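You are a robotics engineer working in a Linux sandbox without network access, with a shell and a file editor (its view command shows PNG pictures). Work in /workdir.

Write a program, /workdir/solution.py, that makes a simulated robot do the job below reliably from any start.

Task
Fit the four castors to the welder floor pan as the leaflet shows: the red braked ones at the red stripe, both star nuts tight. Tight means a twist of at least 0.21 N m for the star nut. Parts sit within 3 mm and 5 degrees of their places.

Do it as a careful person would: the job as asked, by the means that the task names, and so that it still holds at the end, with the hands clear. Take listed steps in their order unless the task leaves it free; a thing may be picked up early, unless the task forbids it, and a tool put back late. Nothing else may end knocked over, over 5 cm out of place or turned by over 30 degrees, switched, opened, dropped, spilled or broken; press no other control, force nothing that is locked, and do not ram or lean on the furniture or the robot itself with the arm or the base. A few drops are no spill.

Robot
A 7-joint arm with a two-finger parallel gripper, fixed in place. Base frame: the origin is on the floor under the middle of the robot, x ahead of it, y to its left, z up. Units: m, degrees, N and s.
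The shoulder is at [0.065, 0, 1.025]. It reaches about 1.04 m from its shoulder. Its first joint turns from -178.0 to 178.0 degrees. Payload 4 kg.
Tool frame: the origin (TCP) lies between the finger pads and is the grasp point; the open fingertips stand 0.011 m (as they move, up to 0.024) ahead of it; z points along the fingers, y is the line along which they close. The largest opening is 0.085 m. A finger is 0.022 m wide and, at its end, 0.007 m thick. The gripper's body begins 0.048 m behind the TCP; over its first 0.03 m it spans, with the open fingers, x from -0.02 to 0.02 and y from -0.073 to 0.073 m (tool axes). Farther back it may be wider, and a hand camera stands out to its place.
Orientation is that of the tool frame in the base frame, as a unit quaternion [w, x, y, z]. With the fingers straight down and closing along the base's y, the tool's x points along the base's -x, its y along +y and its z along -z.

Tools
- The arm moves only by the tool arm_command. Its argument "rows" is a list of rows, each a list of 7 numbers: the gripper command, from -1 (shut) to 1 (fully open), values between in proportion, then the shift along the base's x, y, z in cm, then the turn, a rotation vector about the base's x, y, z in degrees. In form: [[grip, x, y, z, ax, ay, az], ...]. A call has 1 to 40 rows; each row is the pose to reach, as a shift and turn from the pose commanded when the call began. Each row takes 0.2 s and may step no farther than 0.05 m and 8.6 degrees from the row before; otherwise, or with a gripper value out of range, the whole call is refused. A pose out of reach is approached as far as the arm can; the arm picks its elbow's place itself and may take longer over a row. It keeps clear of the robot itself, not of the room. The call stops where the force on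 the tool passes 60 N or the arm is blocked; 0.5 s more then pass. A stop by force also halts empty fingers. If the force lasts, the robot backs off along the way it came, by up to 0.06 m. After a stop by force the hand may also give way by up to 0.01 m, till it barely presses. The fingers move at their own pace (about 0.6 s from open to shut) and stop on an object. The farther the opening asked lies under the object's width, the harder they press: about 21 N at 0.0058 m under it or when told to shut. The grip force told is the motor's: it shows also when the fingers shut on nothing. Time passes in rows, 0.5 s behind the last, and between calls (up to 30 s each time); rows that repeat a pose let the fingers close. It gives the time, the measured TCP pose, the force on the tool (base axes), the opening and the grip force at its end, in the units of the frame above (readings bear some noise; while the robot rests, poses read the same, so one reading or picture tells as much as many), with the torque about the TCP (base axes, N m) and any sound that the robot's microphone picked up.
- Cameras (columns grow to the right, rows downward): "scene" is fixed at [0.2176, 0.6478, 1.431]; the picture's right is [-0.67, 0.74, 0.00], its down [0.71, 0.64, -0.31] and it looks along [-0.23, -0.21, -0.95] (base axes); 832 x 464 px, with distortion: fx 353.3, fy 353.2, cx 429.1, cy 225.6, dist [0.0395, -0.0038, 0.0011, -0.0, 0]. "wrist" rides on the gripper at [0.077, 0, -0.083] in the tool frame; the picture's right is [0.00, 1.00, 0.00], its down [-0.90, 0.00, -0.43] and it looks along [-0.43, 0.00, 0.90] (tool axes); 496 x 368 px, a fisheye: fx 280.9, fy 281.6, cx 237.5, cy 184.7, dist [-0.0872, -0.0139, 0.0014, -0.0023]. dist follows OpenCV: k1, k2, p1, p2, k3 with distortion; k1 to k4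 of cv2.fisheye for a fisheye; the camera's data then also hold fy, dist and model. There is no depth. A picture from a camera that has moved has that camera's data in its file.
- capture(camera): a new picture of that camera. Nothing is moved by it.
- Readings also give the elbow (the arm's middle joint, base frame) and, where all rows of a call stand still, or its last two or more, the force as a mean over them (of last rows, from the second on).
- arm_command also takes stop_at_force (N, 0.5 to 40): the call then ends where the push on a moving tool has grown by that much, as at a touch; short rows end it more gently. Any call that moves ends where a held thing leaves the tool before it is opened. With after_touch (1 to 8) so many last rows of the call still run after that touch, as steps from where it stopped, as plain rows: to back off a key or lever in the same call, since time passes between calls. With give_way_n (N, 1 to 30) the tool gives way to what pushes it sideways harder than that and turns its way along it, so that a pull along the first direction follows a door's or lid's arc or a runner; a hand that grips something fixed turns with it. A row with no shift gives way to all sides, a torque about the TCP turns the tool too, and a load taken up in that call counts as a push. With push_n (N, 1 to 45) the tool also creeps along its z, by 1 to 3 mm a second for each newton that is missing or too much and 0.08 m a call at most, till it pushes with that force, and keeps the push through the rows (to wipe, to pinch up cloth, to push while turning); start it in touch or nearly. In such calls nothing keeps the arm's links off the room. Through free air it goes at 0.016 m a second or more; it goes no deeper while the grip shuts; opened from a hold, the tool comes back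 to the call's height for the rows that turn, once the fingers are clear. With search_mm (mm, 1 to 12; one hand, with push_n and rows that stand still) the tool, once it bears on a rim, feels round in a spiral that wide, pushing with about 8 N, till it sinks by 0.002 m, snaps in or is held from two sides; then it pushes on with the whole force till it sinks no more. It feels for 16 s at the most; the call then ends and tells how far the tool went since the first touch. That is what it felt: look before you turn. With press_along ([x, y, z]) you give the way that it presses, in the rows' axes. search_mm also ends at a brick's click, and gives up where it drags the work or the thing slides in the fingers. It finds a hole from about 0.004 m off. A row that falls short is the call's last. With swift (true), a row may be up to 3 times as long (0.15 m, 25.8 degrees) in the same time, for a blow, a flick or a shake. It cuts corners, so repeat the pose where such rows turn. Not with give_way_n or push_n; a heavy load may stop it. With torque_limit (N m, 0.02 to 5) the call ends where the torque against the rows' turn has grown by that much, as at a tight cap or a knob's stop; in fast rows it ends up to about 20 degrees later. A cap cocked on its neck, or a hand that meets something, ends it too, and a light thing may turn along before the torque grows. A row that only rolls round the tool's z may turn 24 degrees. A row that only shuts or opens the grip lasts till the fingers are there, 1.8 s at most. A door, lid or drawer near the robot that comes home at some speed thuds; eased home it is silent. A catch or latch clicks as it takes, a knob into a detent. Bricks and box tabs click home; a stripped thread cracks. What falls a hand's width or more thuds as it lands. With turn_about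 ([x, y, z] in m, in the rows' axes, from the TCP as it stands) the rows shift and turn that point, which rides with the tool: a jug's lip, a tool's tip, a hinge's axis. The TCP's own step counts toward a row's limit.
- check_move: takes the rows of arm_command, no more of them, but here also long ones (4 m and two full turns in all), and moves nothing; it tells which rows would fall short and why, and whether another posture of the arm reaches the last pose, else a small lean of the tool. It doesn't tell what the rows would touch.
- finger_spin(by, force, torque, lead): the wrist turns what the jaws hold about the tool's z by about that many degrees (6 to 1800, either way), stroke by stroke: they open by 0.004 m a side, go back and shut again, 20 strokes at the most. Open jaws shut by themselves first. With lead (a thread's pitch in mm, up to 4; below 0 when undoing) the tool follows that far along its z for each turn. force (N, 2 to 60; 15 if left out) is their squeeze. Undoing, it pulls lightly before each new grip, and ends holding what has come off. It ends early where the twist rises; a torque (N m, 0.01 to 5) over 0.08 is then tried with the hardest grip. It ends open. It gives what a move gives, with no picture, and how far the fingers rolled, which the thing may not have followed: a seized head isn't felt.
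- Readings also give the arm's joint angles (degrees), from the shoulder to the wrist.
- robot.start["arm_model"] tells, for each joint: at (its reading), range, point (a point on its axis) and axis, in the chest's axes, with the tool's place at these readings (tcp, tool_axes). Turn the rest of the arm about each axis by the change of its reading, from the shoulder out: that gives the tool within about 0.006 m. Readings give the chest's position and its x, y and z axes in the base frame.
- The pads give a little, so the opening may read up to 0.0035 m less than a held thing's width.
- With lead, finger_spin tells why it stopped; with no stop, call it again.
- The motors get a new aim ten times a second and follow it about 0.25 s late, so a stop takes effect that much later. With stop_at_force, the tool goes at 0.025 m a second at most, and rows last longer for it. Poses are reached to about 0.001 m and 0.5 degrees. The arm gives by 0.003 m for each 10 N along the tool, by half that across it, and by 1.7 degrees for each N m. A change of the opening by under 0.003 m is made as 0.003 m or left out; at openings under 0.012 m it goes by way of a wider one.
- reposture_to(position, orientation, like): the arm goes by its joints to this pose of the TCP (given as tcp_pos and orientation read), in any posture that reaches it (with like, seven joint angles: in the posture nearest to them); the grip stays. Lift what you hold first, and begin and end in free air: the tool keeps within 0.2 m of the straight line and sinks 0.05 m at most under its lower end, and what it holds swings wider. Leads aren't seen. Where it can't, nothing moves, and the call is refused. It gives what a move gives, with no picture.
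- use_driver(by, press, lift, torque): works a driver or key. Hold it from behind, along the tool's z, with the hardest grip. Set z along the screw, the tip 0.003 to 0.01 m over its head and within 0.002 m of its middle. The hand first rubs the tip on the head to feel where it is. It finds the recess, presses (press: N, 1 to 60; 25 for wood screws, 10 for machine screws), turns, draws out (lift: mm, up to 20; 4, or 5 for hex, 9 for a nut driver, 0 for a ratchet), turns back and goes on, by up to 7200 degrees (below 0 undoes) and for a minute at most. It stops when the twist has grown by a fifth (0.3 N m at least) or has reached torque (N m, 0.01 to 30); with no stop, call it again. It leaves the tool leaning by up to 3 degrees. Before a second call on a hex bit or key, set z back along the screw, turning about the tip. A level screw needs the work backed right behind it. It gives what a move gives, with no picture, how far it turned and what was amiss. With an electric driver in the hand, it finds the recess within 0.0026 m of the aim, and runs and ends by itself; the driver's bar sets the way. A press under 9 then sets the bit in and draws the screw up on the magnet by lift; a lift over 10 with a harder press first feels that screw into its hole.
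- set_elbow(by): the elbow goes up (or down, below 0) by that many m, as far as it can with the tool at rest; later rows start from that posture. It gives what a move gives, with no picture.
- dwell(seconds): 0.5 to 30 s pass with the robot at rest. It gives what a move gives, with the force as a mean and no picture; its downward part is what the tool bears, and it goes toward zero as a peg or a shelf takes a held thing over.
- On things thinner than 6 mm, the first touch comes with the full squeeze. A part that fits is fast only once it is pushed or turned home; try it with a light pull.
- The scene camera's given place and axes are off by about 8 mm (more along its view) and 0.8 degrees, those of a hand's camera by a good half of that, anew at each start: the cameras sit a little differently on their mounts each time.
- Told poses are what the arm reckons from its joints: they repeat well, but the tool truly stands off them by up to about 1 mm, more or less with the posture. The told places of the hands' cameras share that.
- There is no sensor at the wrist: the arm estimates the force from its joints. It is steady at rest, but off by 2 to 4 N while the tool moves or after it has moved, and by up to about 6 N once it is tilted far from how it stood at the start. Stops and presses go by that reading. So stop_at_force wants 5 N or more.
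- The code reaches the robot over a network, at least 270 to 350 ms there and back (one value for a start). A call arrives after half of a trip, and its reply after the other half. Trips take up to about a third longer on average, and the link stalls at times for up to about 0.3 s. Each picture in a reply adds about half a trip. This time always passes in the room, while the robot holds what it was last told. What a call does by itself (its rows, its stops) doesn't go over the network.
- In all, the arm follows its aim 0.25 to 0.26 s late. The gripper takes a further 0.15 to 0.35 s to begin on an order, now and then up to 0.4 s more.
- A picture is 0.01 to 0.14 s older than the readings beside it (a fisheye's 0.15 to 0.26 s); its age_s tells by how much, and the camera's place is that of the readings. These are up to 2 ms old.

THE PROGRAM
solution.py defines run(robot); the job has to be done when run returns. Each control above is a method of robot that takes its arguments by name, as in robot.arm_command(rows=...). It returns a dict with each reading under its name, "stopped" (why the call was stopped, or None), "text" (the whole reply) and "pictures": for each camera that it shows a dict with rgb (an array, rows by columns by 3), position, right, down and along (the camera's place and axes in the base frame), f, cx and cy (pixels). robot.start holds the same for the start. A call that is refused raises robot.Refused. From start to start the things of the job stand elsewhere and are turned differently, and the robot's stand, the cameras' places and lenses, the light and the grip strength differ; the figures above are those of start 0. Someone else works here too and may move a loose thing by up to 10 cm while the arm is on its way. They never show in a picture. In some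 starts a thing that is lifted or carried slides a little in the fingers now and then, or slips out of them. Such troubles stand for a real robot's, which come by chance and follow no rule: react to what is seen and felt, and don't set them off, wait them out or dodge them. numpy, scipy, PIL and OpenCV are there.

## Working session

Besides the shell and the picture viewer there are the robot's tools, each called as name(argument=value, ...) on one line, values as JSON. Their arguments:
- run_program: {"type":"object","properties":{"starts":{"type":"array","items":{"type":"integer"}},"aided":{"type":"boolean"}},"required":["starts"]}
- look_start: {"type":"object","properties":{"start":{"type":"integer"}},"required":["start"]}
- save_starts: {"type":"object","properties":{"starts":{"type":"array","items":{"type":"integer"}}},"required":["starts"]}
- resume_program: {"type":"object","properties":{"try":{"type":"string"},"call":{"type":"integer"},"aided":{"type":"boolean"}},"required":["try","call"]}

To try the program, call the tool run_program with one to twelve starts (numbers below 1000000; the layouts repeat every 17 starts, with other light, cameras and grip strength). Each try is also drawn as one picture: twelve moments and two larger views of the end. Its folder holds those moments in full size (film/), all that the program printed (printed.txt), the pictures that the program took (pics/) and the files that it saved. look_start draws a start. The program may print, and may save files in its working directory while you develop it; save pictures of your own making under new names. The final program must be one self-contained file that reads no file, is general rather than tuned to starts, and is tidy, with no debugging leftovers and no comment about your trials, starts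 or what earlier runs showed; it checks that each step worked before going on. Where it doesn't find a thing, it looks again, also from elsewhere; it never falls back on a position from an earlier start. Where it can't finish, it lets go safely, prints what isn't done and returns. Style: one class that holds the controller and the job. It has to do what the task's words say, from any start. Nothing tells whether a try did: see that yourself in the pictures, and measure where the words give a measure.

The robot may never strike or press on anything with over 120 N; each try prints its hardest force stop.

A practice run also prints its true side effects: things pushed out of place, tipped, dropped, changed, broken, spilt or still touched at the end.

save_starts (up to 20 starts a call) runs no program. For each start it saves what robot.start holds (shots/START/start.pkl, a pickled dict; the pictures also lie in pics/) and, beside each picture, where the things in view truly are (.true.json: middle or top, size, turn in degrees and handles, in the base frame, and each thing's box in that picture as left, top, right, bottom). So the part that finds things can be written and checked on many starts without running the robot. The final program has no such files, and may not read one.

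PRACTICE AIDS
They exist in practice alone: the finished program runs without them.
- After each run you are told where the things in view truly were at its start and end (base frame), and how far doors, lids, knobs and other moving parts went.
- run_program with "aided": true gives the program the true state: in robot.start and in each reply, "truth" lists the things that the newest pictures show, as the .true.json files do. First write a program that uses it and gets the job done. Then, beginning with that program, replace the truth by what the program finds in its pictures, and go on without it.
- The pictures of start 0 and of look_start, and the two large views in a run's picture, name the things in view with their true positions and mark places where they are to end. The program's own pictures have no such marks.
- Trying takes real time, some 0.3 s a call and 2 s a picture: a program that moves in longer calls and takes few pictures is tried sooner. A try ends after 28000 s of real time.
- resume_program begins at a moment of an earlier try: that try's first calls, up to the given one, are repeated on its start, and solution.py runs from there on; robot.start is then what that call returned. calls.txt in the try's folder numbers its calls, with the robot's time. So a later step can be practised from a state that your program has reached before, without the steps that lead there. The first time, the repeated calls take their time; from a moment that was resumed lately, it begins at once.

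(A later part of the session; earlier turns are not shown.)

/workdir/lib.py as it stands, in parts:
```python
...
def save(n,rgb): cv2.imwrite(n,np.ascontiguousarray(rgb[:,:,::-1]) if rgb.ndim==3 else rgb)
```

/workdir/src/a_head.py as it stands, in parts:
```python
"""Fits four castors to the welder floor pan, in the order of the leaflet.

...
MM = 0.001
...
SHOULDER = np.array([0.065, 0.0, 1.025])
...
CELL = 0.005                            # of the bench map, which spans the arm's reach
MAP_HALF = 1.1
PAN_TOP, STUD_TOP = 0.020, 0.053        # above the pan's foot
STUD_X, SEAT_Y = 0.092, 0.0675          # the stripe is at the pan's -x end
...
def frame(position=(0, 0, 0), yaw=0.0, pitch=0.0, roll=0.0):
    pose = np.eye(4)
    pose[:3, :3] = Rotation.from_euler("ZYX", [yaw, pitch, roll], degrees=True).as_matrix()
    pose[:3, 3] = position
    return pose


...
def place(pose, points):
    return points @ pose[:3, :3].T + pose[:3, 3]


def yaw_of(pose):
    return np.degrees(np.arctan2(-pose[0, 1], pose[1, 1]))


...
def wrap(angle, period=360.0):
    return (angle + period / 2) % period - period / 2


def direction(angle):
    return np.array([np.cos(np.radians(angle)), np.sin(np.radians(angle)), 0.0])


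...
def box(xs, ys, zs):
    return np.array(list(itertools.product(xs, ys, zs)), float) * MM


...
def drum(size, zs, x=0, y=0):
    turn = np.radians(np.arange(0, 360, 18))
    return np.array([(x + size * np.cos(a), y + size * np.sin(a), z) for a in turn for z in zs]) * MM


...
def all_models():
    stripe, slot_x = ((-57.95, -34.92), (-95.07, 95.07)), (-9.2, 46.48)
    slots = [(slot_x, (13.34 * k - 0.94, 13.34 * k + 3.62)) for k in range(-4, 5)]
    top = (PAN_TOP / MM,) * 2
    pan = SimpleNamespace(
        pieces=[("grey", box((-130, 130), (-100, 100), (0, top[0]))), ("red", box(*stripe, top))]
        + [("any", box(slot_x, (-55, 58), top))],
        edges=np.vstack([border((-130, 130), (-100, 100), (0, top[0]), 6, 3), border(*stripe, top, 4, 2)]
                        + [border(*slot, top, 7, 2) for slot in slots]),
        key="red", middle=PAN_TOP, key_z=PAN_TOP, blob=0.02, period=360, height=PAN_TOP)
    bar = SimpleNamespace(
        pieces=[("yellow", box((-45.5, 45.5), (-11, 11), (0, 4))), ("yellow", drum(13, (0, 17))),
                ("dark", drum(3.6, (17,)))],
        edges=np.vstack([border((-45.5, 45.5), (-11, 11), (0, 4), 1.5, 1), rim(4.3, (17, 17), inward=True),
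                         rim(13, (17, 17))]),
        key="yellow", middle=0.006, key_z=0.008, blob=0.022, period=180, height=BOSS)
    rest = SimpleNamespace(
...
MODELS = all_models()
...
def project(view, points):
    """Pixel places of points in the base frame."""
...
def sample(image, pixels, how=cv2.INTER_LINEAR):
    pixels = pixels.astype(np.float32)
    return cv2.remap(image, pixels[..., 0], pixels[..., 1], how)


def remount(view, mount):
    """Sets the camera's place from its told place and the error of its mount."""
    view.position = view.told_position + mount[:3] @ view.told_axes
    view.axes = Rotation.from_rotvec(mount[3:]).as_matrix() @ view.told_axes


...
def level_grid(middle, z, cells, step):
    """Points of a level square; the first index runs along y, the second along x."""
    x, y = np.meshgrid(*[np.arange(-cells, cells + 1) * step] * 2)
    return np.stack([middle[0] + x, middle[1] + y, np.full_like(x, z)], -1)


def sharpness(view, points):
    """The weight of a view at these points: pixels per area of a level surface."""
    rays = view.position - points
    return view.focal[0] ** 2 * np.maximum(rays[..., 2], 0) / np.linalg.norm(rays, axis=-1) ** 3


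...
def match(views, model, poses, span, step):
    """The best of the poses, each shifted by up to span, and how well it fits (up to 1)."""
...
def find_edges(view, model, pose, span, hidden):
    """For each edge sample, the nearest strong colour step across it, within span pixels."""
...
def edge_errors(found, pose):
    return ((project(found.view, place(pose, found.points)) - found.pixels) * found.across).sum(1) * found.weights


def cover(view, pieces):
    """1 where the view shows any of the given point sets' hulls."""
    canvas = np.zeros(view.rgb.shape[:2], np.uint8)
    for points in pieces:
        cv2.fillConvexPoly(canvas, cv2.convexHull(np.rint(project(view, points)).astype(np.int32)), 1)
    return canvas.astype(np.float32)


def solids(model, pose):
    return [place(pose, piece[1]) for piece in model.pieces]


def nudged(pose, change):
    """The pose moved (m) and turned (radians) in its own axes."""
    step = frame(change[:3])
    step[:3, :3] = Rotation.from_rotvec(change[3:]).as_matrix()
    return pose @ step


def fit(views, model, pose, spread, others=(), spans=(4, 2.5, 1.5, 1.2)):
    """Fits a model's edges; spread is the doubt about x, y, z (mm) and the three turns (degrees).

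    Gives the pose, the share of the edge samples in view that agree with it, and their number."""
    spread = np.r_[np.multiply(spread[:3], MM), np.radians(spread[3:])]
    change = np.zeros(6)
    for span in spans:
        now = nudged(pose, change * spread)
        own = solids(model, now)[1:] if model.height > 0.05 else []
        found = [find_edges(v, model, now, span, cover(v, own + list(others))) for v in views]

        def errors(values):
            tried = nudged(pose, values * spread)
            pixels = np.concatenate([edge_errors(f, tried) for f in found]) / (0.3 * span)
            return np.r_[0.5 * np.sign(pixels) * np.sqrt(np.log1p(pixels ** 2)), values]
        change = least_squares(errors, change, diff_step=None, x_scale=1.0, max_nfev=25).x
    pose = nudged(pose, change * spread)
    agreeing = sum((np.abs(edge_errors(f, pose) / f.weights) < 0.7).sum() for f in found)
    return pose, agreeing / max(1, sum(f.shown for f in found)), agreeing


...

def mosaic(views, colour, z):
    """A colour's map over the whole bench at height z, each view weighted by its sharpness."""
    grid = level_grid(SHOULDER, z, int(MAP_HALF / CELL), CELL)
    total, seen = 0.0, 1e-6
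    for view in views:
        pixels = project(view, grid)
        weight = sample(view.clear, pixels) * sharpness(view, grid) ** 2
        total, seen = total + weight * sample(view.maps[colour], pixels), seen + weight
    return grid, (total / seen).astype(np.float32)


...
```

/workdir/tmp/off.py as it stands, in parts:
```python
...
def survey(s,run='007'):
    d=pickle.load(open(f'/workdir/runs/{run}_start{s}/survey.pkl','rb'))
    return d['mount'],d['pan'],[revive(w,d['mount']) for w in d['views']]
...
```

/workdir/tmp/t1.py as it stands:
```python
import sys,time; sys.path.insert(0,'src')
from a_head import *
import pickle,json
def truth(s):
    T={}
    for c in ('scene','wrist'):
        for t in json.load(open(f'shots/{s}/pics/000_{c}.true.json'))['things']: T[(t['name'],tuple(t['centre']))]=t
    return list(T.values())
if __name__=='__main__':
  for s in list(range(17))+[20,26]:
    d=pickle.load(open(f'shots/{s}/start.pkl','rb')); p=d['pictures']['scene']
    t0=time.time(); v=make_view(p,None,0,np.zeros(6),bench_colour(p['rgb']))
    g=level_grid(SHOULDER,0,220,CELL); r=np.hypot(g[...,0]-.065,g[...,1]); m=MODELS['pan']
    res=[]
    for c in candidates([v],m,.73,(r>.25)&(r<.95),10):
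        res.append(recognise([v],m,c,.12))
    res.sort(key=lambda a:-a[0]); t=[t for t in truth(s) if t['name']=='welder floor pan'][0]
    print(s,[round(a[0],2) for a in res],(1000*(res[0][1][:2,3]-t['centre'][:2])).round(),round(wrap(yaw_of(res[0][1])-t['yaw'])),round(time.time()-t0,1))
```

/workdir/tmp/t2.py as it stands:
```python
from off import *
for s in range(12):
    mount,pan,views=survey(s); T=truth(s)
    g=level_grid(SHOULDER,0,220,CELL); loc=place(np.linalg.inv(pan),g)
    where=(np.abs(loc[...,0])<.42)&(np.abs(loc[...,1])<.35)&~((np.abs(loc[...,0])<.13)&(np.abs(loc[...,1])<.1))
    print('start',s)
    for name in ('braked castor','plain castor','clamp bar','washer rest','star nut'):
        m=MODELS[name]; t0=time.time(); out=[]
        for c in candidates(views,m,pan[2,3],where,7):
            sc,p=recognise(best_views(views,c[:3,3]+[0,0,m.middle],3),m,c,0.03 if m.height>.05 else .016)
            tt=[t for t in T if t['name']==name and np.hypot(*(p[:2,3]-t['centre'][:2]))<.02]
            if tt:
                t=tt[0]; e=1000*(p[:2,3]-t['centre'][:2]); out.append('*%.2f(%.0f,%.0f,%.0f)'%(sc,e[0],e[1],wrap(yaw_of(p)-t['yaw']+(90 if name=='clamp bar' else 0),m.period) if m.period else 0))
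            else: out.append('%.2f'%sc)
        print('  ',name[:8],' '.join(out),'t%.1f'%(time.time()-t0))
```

```bash
cd /workdir && echo $PYTHONPATH; python tmp/t2.py
```

```text
start 0
   braked c *0.75(3,1,-1) *0.70(1,0,-1) -0.21 0.11 0.01 -0.09 t21.2
   plain ca 0.66 0.38 *0.63(2,-1,-3) *0.70(3,0,-2) *0.70(3,0,-2) *0.63(3,-2,-1) -0.04 t12.3
   clamp ba *0.60(1,-1,-1) *0.64(4,1,-1) 0.11 -0.17 0.05 0.05 0.02 t6.9
   washer r *0.79(1,-1,0) t0.9
   star nut 0.22 0.18 0.31 0.20 *0.73(2,1,0) 0.42 *0.60(1,1,0) t0.7
start 1
   braked c *0.70(-1,-2,0) *0.78(-1,-2,0) -0.21 0.36 0.11 0.37 t17.3
   plain ca 0.38 *0.72(0,-1,0) *0.68(0,-1,0) *0.67(-1,-1,4) *0.70(-1,-1,4) 0.36 0.24 t15.7
   clamp ba *0.70(0,-2,1) *0.70(-1,0,0) 0.09 -0.16 0.11 0.01 0.03 t5.8
   washer r 0.77 -0.13 0.18 0.08 -0.11 0.07 t3.2
   star nut 0.16 0.20 0.46 *0.69(-1,-2,0) 0.34 *0.58(-1,-2,0) 0.02 t0.9
start 2
   braked c *0.68(-0,-2,1) *0.72(1,-1,0) -0.22 0.08 0.12 0.07 0.47 t19.9
   plain ca 0.60 0.57 *0.68(1,0,-3) *0.76(-2,0,-3) *0.68(1,0,-3) 0.05 0.23 t14.1
   clamp ba *0.77(-1,0,1) *0.69(-1,-1,0) 0.09 0.03 0.00 0.00 0.03 t6.3
   washer r *0.80(-0,-3,-1) 0.10 -0.12 -0.09 t2.2
   star nut 0.21 0.25 0.19 0.11 0.01 0.42 -0.02 t0.8
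start 3
   braked c *0.73(-1,0,-1) *0.76(0,-1,-1) -0.20 0.09 0.11 -0.06 t18.5
   plain ca 0.57 0.71 *0.70(1,-1,2) 0.26 *0.72(0,0,-1) *0.71(0,0,-1) 0.23 t11.7
   clamp ba *0.73(1,-1,1) 0.13 *0.73(-1,-0,-1) 0.37 -0.14 0.01 0.05 t6.8
   washer r 0.76 *0.76(-0,-1,0) -0.12 t1.8
   star nut 0.19 0.32 0.26 0.06 0.26 0.04 *0.63(1,-1,0) t0.8
start 4
   braked c *0.79(0,-2,1) *0.74(0,-1,0) -0.21 0.01 0.17 -0.05 -0.01 t21.7
   plain ca 0.61 0.09 *0.73(1,-2,-3) *0.73(1,-1,0) 0.56 *0.76(1,-1,0) -0.02 t11.8
   clamp ba *0.66(1,-3,1) *0.72(1,-1,0) 0.10 -0.17 0.25 0.09 0.04 t5.9
   washer r *0.79(0,-3,0) 0.42 0.21 -0.14 t2.0
   star nut 0.18 0.18 0.27 0.32 *0.72(1,-2,0) 0.00 *0.59(1,-1,0) t0.9
start 5
   braked c *0.69(-1,0,0) *0.72(-1,1,0) -0.20 0.18 0.45 0.19 0.32 t21.2
   plain ca 0.58 *0.74(0,0,3) *0.67(-1,-0,2) *0.71(-2,0,2) 0.26 -0.02 0.38 t13.1
   clamp ba *0.74(-1,-1,-1) *0.60(-2,-1,-1) 0.10 -0.04 0.04 0.10 0.05 t6.3
   washer r *0.57(0,-2,-2) 0.32 -0.15 0.19 -0.04 -0.13 -0.13 t3.4
   star nut 0.19 0.17 0.47 0.42 0.50 *0.55(1,1,0) 0.41 t0.8
start 6
   braked c *0.70(-3,2,0) *0.78(-1,1,-2) -0.20 0.10 0.03 -0.16 0.02 t23.6
   plain ca 0.58 *0.77(-3,3,2) *0.77(-4,2,2) *0.59(-1,4,3) 0.46 *0.60(-1,4,3) 0.19 t15.7
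   clamp ba *0.72(1,1,2) *0.73(-1,1,1) 0.10 -0.08 0.08 0.04 0.05 t8.7
   washer r *0.79(0,-1,-1) 0.12 -0.10 -0.12 0.04 -0.14 t4.3
   star nut 0.23 0.22 0.28 0.41 *0.68(1,2,0) -0.01 *0.55(0,1,0) t0.9
start 7
   braked c *0.70(2,-2,0) *0.76(1,-2,-1) -0.20 0.12 -0.09 t17.5
   plain ca 0.47 0.49 *0.69(0,-2,1) *0.63(2,-2,-2) *0.67(2,-2,0) -0.08 -0.05 t14.1
   clamp ba *0.72(1,-2,-1) *0.69(0,-3,-1) *0.61(4,-1,-1) 0.14 -0.14 0.06 0.09 t8.2
   washer r 0.79 -0.01 -0.14 t2.9
   star nut 0.21 0.17 0.22 0.46 *0.64(2,-2,0) *0.71(2,-2,0) 0.08 t1.0
start 8
   braked c *0.73(0,0,0) *0.71(-1,1,-1) -0.21 0.01 0.09 0.12 t24.2
   plain ca 0.61 *0.72(0,1,-6) *0.70(0,1,1) 0.58 *0.73(0,1,1) -0.07 0.22 t14.9
   clamp ba *0.75(1,-0,1) *0.74(1,-0,1) 0.11 -0.16 0.08 0.07 0.07 t6.2
   washer r *0.74(-1,-0,-1) -0.10 t1.5
   star nut 0.19 0.23 *0.63(1,0,0) 0.42 -0.05 0.05 0.07 t0.9
start 9
   braked c *0.72(0,-1,1) *0.77(1,1,-1) -0.22 0.12 0.04 -0.07 t20.2
   plain ca *0.73(1,-1,-1) *0.75(3,1,-3) *0.73(1,-1,-1) 0.26 -0.05 0.14 -0.08 t12.6
   clamp ba *0.80(0,-1,-1) *0.76(1,1,-1) 0.10 -0.16 0.09 0.03 0.05 t6.8
   washer r *0.80(1,0,1) -0.14 t1.5
   star nut 0.20 0.20 0.13 0.13 *0.75(1,1,0) *0.75(0,0,0) 0.03 t1.0
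start 10
   braked c *0.66(1,-1,-1) *0.72(2,0,1) *0.04(-4,14,-15) -0.00 0.02 -0.02 t15.2
   plain ca 0.66 0.32 *0.78(-1,0,1) *0.64(1,1,1) *0.77(-1,0,1) -0.10 0.19 t12.6
   clamp ba *0.63(2,-1,0) *0.77(2,-1,1) 0.09 -0.10 0.02 0.08 0.06 t5.6
   washer r *0.78(2,-2,0) 0.06 -0.10 0.09 -0.08 -0.10 -0.17 t3.4
   star nut 0.20 0.19 *0.52(3,-2,0) -0.00 *0.66(3,-1,0) 0.22 0.41 t0.8
start 11
   braked c *0.70(-2,-1,-1) *0.76(0,0,0) -0.21 0.05 0.24 0.22 t20.6
   plain ca 0.77 *0.69(-2,0,4) *0.69(-2,-1,0) *0.69(0,1,2) *0.74(-1,0,0) 0.17 0.21 t17.9
   clamp ba *0.79(-1,-1,0) *0.66(-0,-1,0) 0.10 -0.16 0.11 0.08 0.09 t6.8
   washer r *0.79(1,-1,0) 0.19 -0.11 -0.01 -0.17 -0.02 t2.9
   star nut 0.17 0.21 0.54 0.40 0.35 *0.72(0,0,0) *0.50(1,-1,0) t0.9
```

```bash
cd /workdir && cat > tmp/t3.py <<'EOF'
from off import *
ims=[]
for s in (0,2,3,5,8,11):
    mount,pan,views=survey(s)
    g=level_grid(pan[:3,3],pan[2,3],260,.002); tot=0;seen=1e-6
    for v in views:
        px=project(v,g); w=sample(v.clear,px)*sharpness(v,g)**4; tot=tot+w[...,None]*sample(v.rgb,px); seen=seen+w
    ims.append((tot/seen[...,None]).astype(np.uint8)[::-1])
save('tmp/m.png',tile(ims,3))
EOF
python tmp/t3.py
```

```text
(no output)
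```

View /workdir/tmp/m.png

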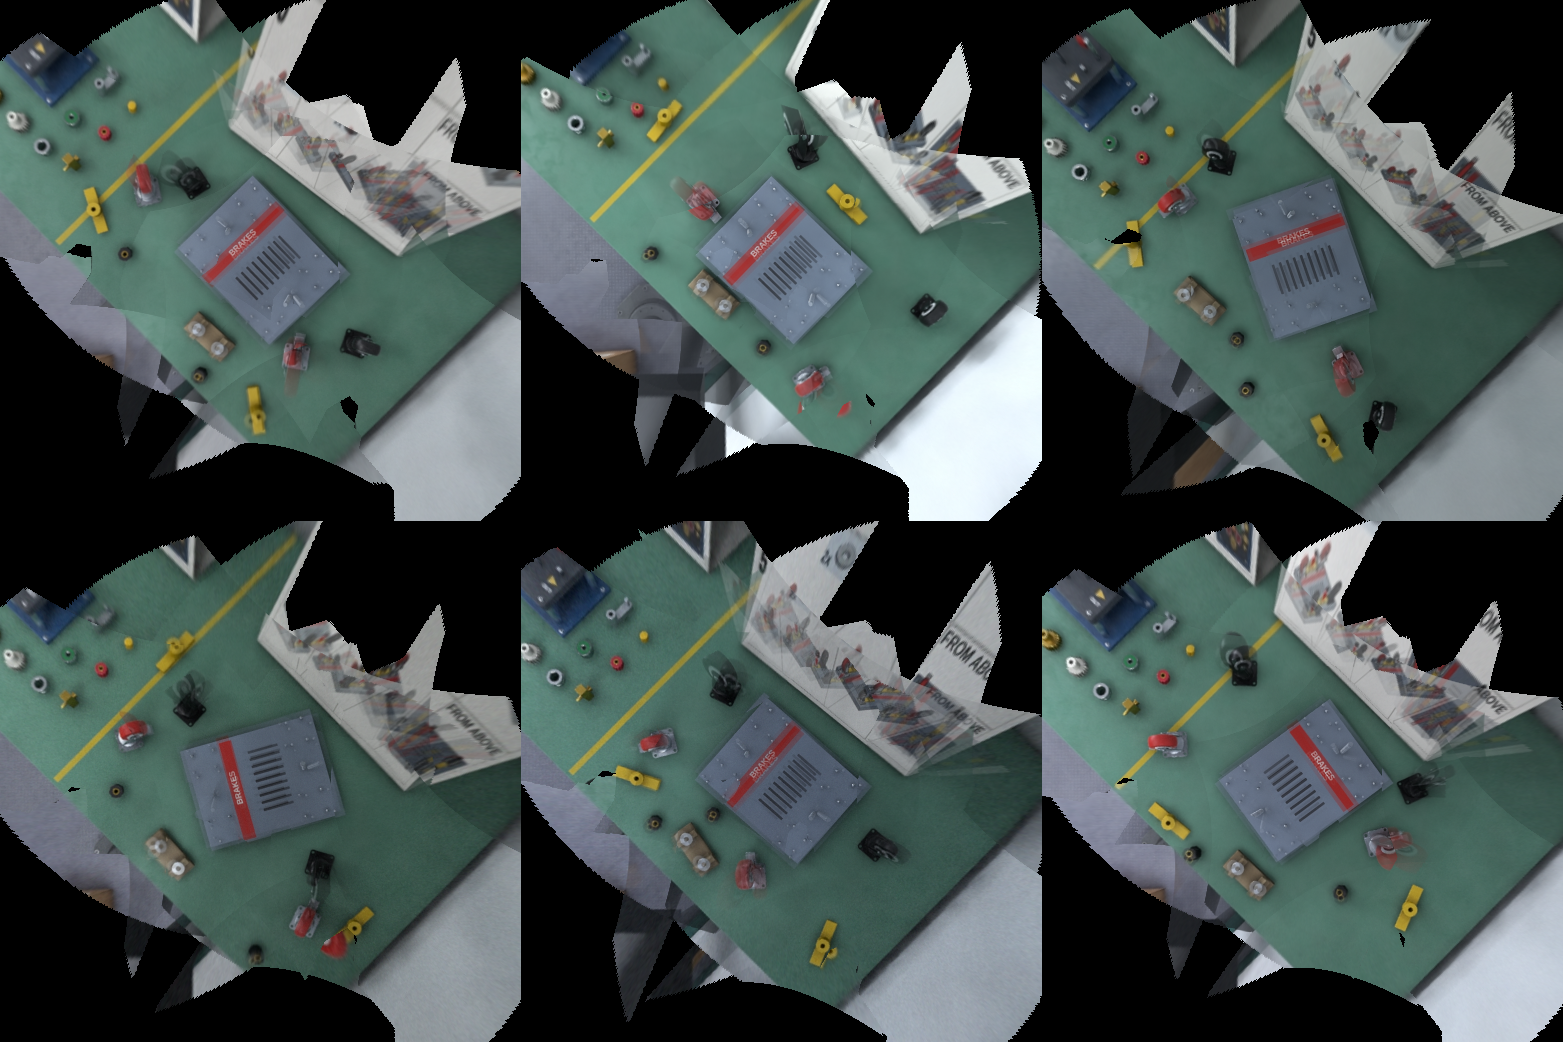

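```bash
cd /workdir && cat > tmp/t4.py <<'EOF'
from off import *
model=MODELS['pan']
for s in range(12):
    mount,pan,views=survey(s); t=[t for t in truth(s) if t['name']=='welder floor pan'][0]
    out=[]
    found=[]
    for view in views:
        score,pose=match([view],model,[pan],0.01,0.0025)
        pose,share,n=fit([view],model,pose,(5,5,8,1,1,2),spans=(4,3,2,1.5))
        found.append(find_edges(view,model,pose,1.5,cover(view,[]))); out.append('%.2f/%.2f'%(score,share))
    def errors(values):
        pose=frame(values[6:9],np.degrees(values[9]))
        for f in found: remount(f.view,values[:6])
        return np.concatenate([edge_errors(f,pose) for f in found]+[values[:6]/0.01])
    values=np.r_[mount,pan[:3,3],np.radians(yaw_of(pan))]
    for scale in (5.,.5): values=least_squares(errors,values,loss='soft_l1',f_scale=scale,x_scale=1e-3).x
    e=errors(values)
    print(s,'old',(1000*(pan[:2,3]-t['centre'][:2])).round(1),round(wrap(yaw_of(pan)-t['yaw']),1),'new',(1000*(values[6:8]-t['centre'][:2])).round(1),round(wrap(np.degrees(values[9])-t['yaw']),1),'z',values[8].round(4),'dm',(1000*(values[:6]-mount)).round(1),'rms',np.median(abs(e)).round(2),out[-2:])
EOF
python tmp/t4.py
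```

```text
0 old [ 2.8 -1. ] -0.9 new [ 2.9 -1. ] -0.6 z 0.7311 dm [ 0.1 -0.1  0.1  0.4  0.5  6.2] rms 0.22 ['0.85/0.96', '0.83/0.90']
1 old [-0.8 -1.2] 0.3 new [-0.8 -1.3] 0.3 z 0.7312 dm [ 0.5  0.1  0.1 -0.5  2.   0.4] rms 0.21 ['0.85/0.96', '0.80/0.94']
2 old [ 0.2 -0.6] 0.1 new [ 0.1 -0.8] -0.4 z 0.7306 dm [ 0.6  0.  -0.   0.1  2.2 -9.6] rms 0.2 ['0.82/0.99', '0.81/0.93']
3 old [ 0.1 -0.6] 0.0 new [ 0.1 -0.6] 0.1 z 0.7301 dm [-0.   0.   0.  -0.2 -0.1  0.5] rms 0.15 ['0.87/0.99', '0.86/0.98']
4 old [ 0.2 -1.9] -0.3 new [ 0.2 -1.8] -0.4 z 0.7301 dm [ 0.2 -0.2  0.3  0.5  0.8 -1.6] rms 0.15 ['0.85/1.00', '0.84/0.99']
5 old [-1.4  0.4] 0.7 new [-1.4  0.4] 0.4 z 0.7302 dm [ 0.  -0.   0.2  0.   0.1 -4.7] rms 0.21 ['0.84/0.97', '0.84/0.94']
6 old [-1.2  1.9] 0.9 new [-1.2  2. ] 0.5 z 0.7304 dm [ 0.1  0.   0.1  0.   0.5 -6.9] rms 0.21 ['0.83/0.99', '0.84/0.96']
7 old [ 0.4 -1.7] -0.1 new [ 0.5 -1.5] -0.4 z 0.7305 dm [-0.4  0.5  0.1 -1.9 -0.6 -5.6] rms 0.18 ['0.86/1.00', '0.84/0.97']
8 old [-0.2  0.1] -0.3 new [-0.3  0.1] -0.5 z 0.7307 dm [ 0.8  0.8 -0.8 -1.8  2.5 -4.1] rms 0.23 ['0.86/0.99', '0.85/0.97']
9 old [ 1.5 -0.1] -0.3 new [1.4 0.1] 0.0 z 0.7307 dm [ 0.1  0.  -0.1  0.2  0.5  4.6] rms 0.18 ['0.86/0.98', '0.85/0.99']
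10 old [ 0.4 -0.3] 0.4 new [ 0.4 -0.5] -0.0 z 0.7304 dm [ 0.8  0.3  0.3 -1.9  3.3 -7.7] rms 0.24 ['0.84/0.98', '0.82/0.98']
11 old [-0.  -0.6] 0.3 new [ 0.  -0.6] 0.0 z 0.7303 dm [ 0.3  0.1  0.3 -0.7  1.3 -5.7] rms 0.17 ['0.85/1.00', '0.85/0.97']
```

```bash
cd /workdir && python - <<'EOF'
import re
a=open('src/a_head.py').read()
a=a.replace('''def solids(model, pose):
    return [place(pose, piece[1]) for piece in model.pieces]
''','''def solids(model, pose):
    return [place(pose, piece[1]) for piece in model.pieces]


def without(view, pieces):
    """The view with these solids blanked out."""
    blank = cv2.dilate(cover(view, pieces), np.ones((5, 5), np.uint8))
    return SimpleNamespace(**{**vars(view), "clear": view.clear * (1 - blank)})
''')
a=a.replace('def fit(views, model, pose, spread, others=(), spans','def fit(views, model, pose, spread, spans').replace('cover(v, own + list(others))','cover(v, own)')
a=a.replace('''        + [("any", box(slot_x, (-55, 58), top))],
''','''        + [("any", box(slot_x, (-55, 58), top))]
        + [("any", drum(4, (top[0], STUD_TOP / MM), x)) for x in (-STUD_X / MM, STUD_X / MM)],
''')
a=a.replace('''def mosaic(views, colour, z):
    """A colour's map over the whole bench at height z, each view weighted by its sharpness."""
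    grid = level_grid(SHOULDER, z, int(MAP_HALF / CELL), CELL)
''','''def bench_grid(z):
    return level_grid(SHOULDER, z, round(MAP_HALF / CELL), CELL)


def cells_of(points):
    """Columns and rows of points in the bench map."""
    return np.rint((points[..., :2] - SHOULDER[:2] + MAP_HALF) / CELL).clip(0, 2 * MAP_HALF / CELL).astype(np.int32)


def at_cells(chart, points):
    cells = cells_of(points)
    return chart[cells[..., 1], cells[..., 0]]


def grown(chart, by):
    size = 2 * round(by / CELL) + 1
    return cv2.dilate(chart, cv2.getStructuringElement(cv2.MORPH_ELLIPSE, (size, size)))


def relief(pieces):
    """A bench map of the heights of the solids' tops; 0 where there is none."""
    chart = np.zeros((2 * round(MAP_HALF / CELL) + 1,) * 2, np.float32)
    for points in sorted(pieces, key=lambda p: p[:, 2].max()):
        cv2.fillConvexPoly(chart, cv2.convexHull(cells_of(points)), float(points[:, 2].max()))
    return chart


def bench_plan(views, z):
    """Maps of the bench's top and of its bare parts, and the way from its near edge to its far edge."""
    grid = bench_grid(z)
    green, flat = (np.max([sample(v.maps[c] * v.clear, project(v, grid)) for v in views], 0) > 0.6
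                   for c in ("green", "yellow"))
    labels, _ = ndimage.label(ndimage.binary_opening(green | flat, iterations=2))
    spots = grid[labels == np.argmax(np.bincount(labels[labels > 0]))] - SHOULDER
    angle = max(np.arange(0, 360, 0.5), key=lambda a: (spots @ direction(a)).min())
    depth, along = direction(angle), direction(angle + 90)
    between_ends = np.abs(2 * (grid - SHOULDER) @ along - (spots @ along).min() - (spots @ along).max()) \\
        < np.ptp(spots @ along) + 0.01
    top = between_ends & ((grid - SHOULDER) @ depth > (spots @ depth).min())
    return top, ~between_ends, green | flat, depth


def mosaic(views, colour, z):
    """A colour's map over the whole bench at height z, each view weighted by its sharpness."""
    grid = bench_grid(z)
''')
open('src/a_head.py','w').write(a)
EOF
cat > tmp/t5.py <<'EOF'
from off import *
ims=[]
for s in (0,2,3,5,8,11):
    mount,pan,views=survey(s)
    top,ends,bare,depth=bench_plan(views,pan[2,3])
    im=np.dstack([ends*200,(top&bare)*160,(top&~bare)*255]).astype(np.uint8)
    ims.append(im[::-1][:300,120:]); print(s,np.degrees(np.arctan2(depth[1],depth[0])))
save('tmp/m.png',tile(ims,3))
EOF
python tmp/t5.py
```

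```text
0 47.5
2 46.5
3 45.0
5 48.5
8 47.0
11 52.0
```

View /workdir/tmp/m.png

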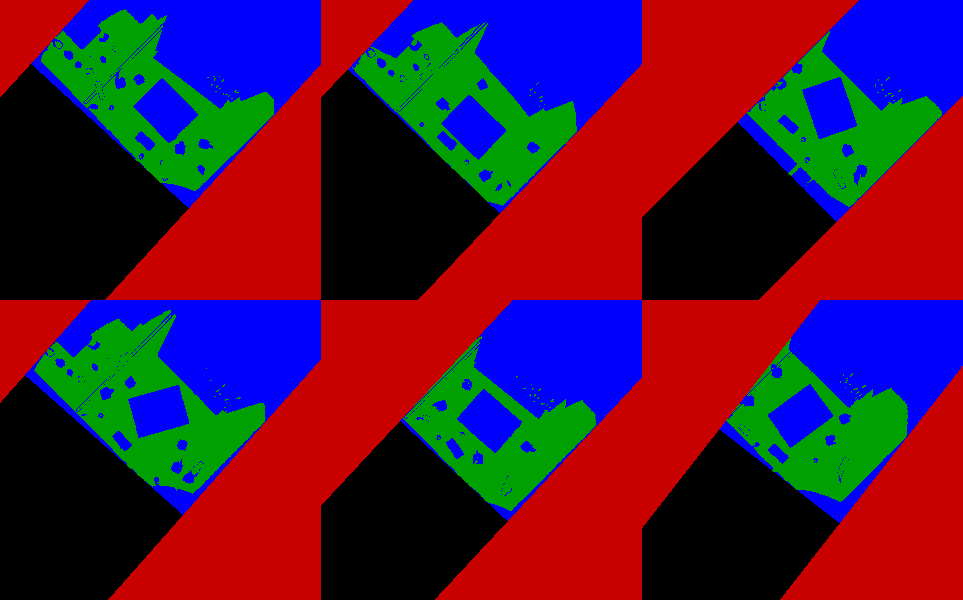

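```bash
cd /workdir && python - <<'EOF'
a=open('src/a_head.py').read()
i=a.index('def bench_plan'); j=a.index('def mosaic')
a=a[:i]+'''def bench_plan(views, z):
    """Maps of the bench's top, of what lies past its ends and of its bare parts, and the way across it."""
    grid = bench_grid(z)
    green, yellow = (np.max([sample(v.maps[c] * v.clear, project(v, grid)) for v in views], 0) > 0.6
                     for c in ("green", "yellow"))
    solid = ndimage.binary_opening(green, iterations=2)
    labels = ndimage.label(ndimage.binary_dilation(solid, iterations=4))[0] * solid
    spots = grid[labels == np.argmax(np.bincount(labels[solid]))] - SHOULDER

    def straightness(angle):
        depths = spots @ direction(angle)
        return (depths.min() > 0.05) * np.maximum(depths.min() + 0.03 - depths, 0).sum()
    angle = max(np.arange(0, 360, 0.5), key=straightness)
    across, along = direction(angle), direction(angle + 90)
    lengthwise = (grid - SHOULDER) @ along
    ends = (lengthwise < (spots @ along).min() - 0.005) | (lengthwise > (spots @ along).max() + 0.005)
    top = ~ends & ((grid - SHOULDER) @ across > (spots @ across).min())
    bare = ndimage.binary_opening(ndimage.binary_closing(solid | yellow), iterations=2)
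    return top, ends, bare, across


'''+a[j:]
open('src/a_head.py','w').write(a)
EOF
sed -i 's/(0,2,3,5,8,11)/range(12)/; s/tile(ims,3)/tile(ims,4)/' tmp/t5.py; python tmp/t5.py | tr '\n' ' '
```

```text
0 44.0 1 41.5 2 40.5 3 62.0 4 63.50000000000001 5 44.5 6 40.0 7 44.5 8 41.0 9 44.5 10 39.5 11 44.0 
```

View /workdir/tmp/m.png

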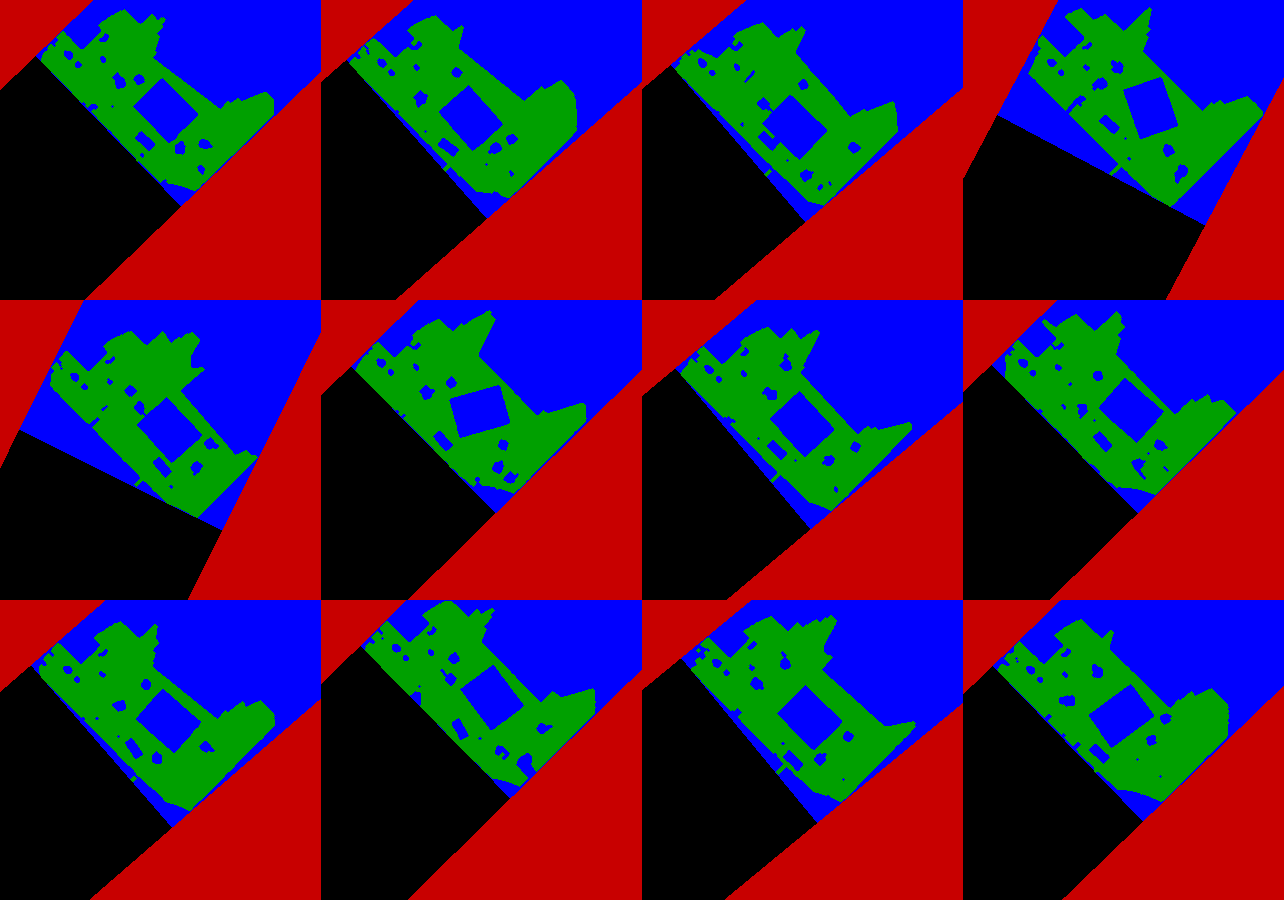

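```bash
cd /workdir && python - <<'EOF'
a=open('src/a_head.py').read()
i=a.index('    def straightness(angle):'); j=a.index('    bare = ndimage.binary_opening(ndimage.binary_closing')
a=a[:i]+'''    def near_edge(angle):
        counts, depths = np.histogram(spots @ direction(angle), np.arange(0.05, 0.6, 0.002))
        steps = ndimage.gaussian_filter1d(counts.astype(float), 2.5, order=1)
        return steps.max(), depths[steps.argmax()], angle
    _, depth, angle = max(map(near_edge, np.arange(0.25, 360, 0.5)))
    across, along = direction(angle), direction(angle + 90)
    lengthwise, (first, last) = (grid - SHOULDER) @ along, np.percentile(spots @ along, [0.5, 99.5])
    ends = (lengthwise < first - 0.005) | (lengthwise > last + 0.005)
    top = ~ends & ((grid - SHOULDER) @ across > depth)
'''+a[j:]
open('src/a_head.py','w').write(a)
EOF
python tmp/t5.py | tr '\n' ' '
```

```text
0 44.25 1 44.75 2 45.25 3 45.25 4 44.75 5 44.75 6 45.25 7 44.75 8 44.75 9 44.75 10 45.25 11 45.25 
```

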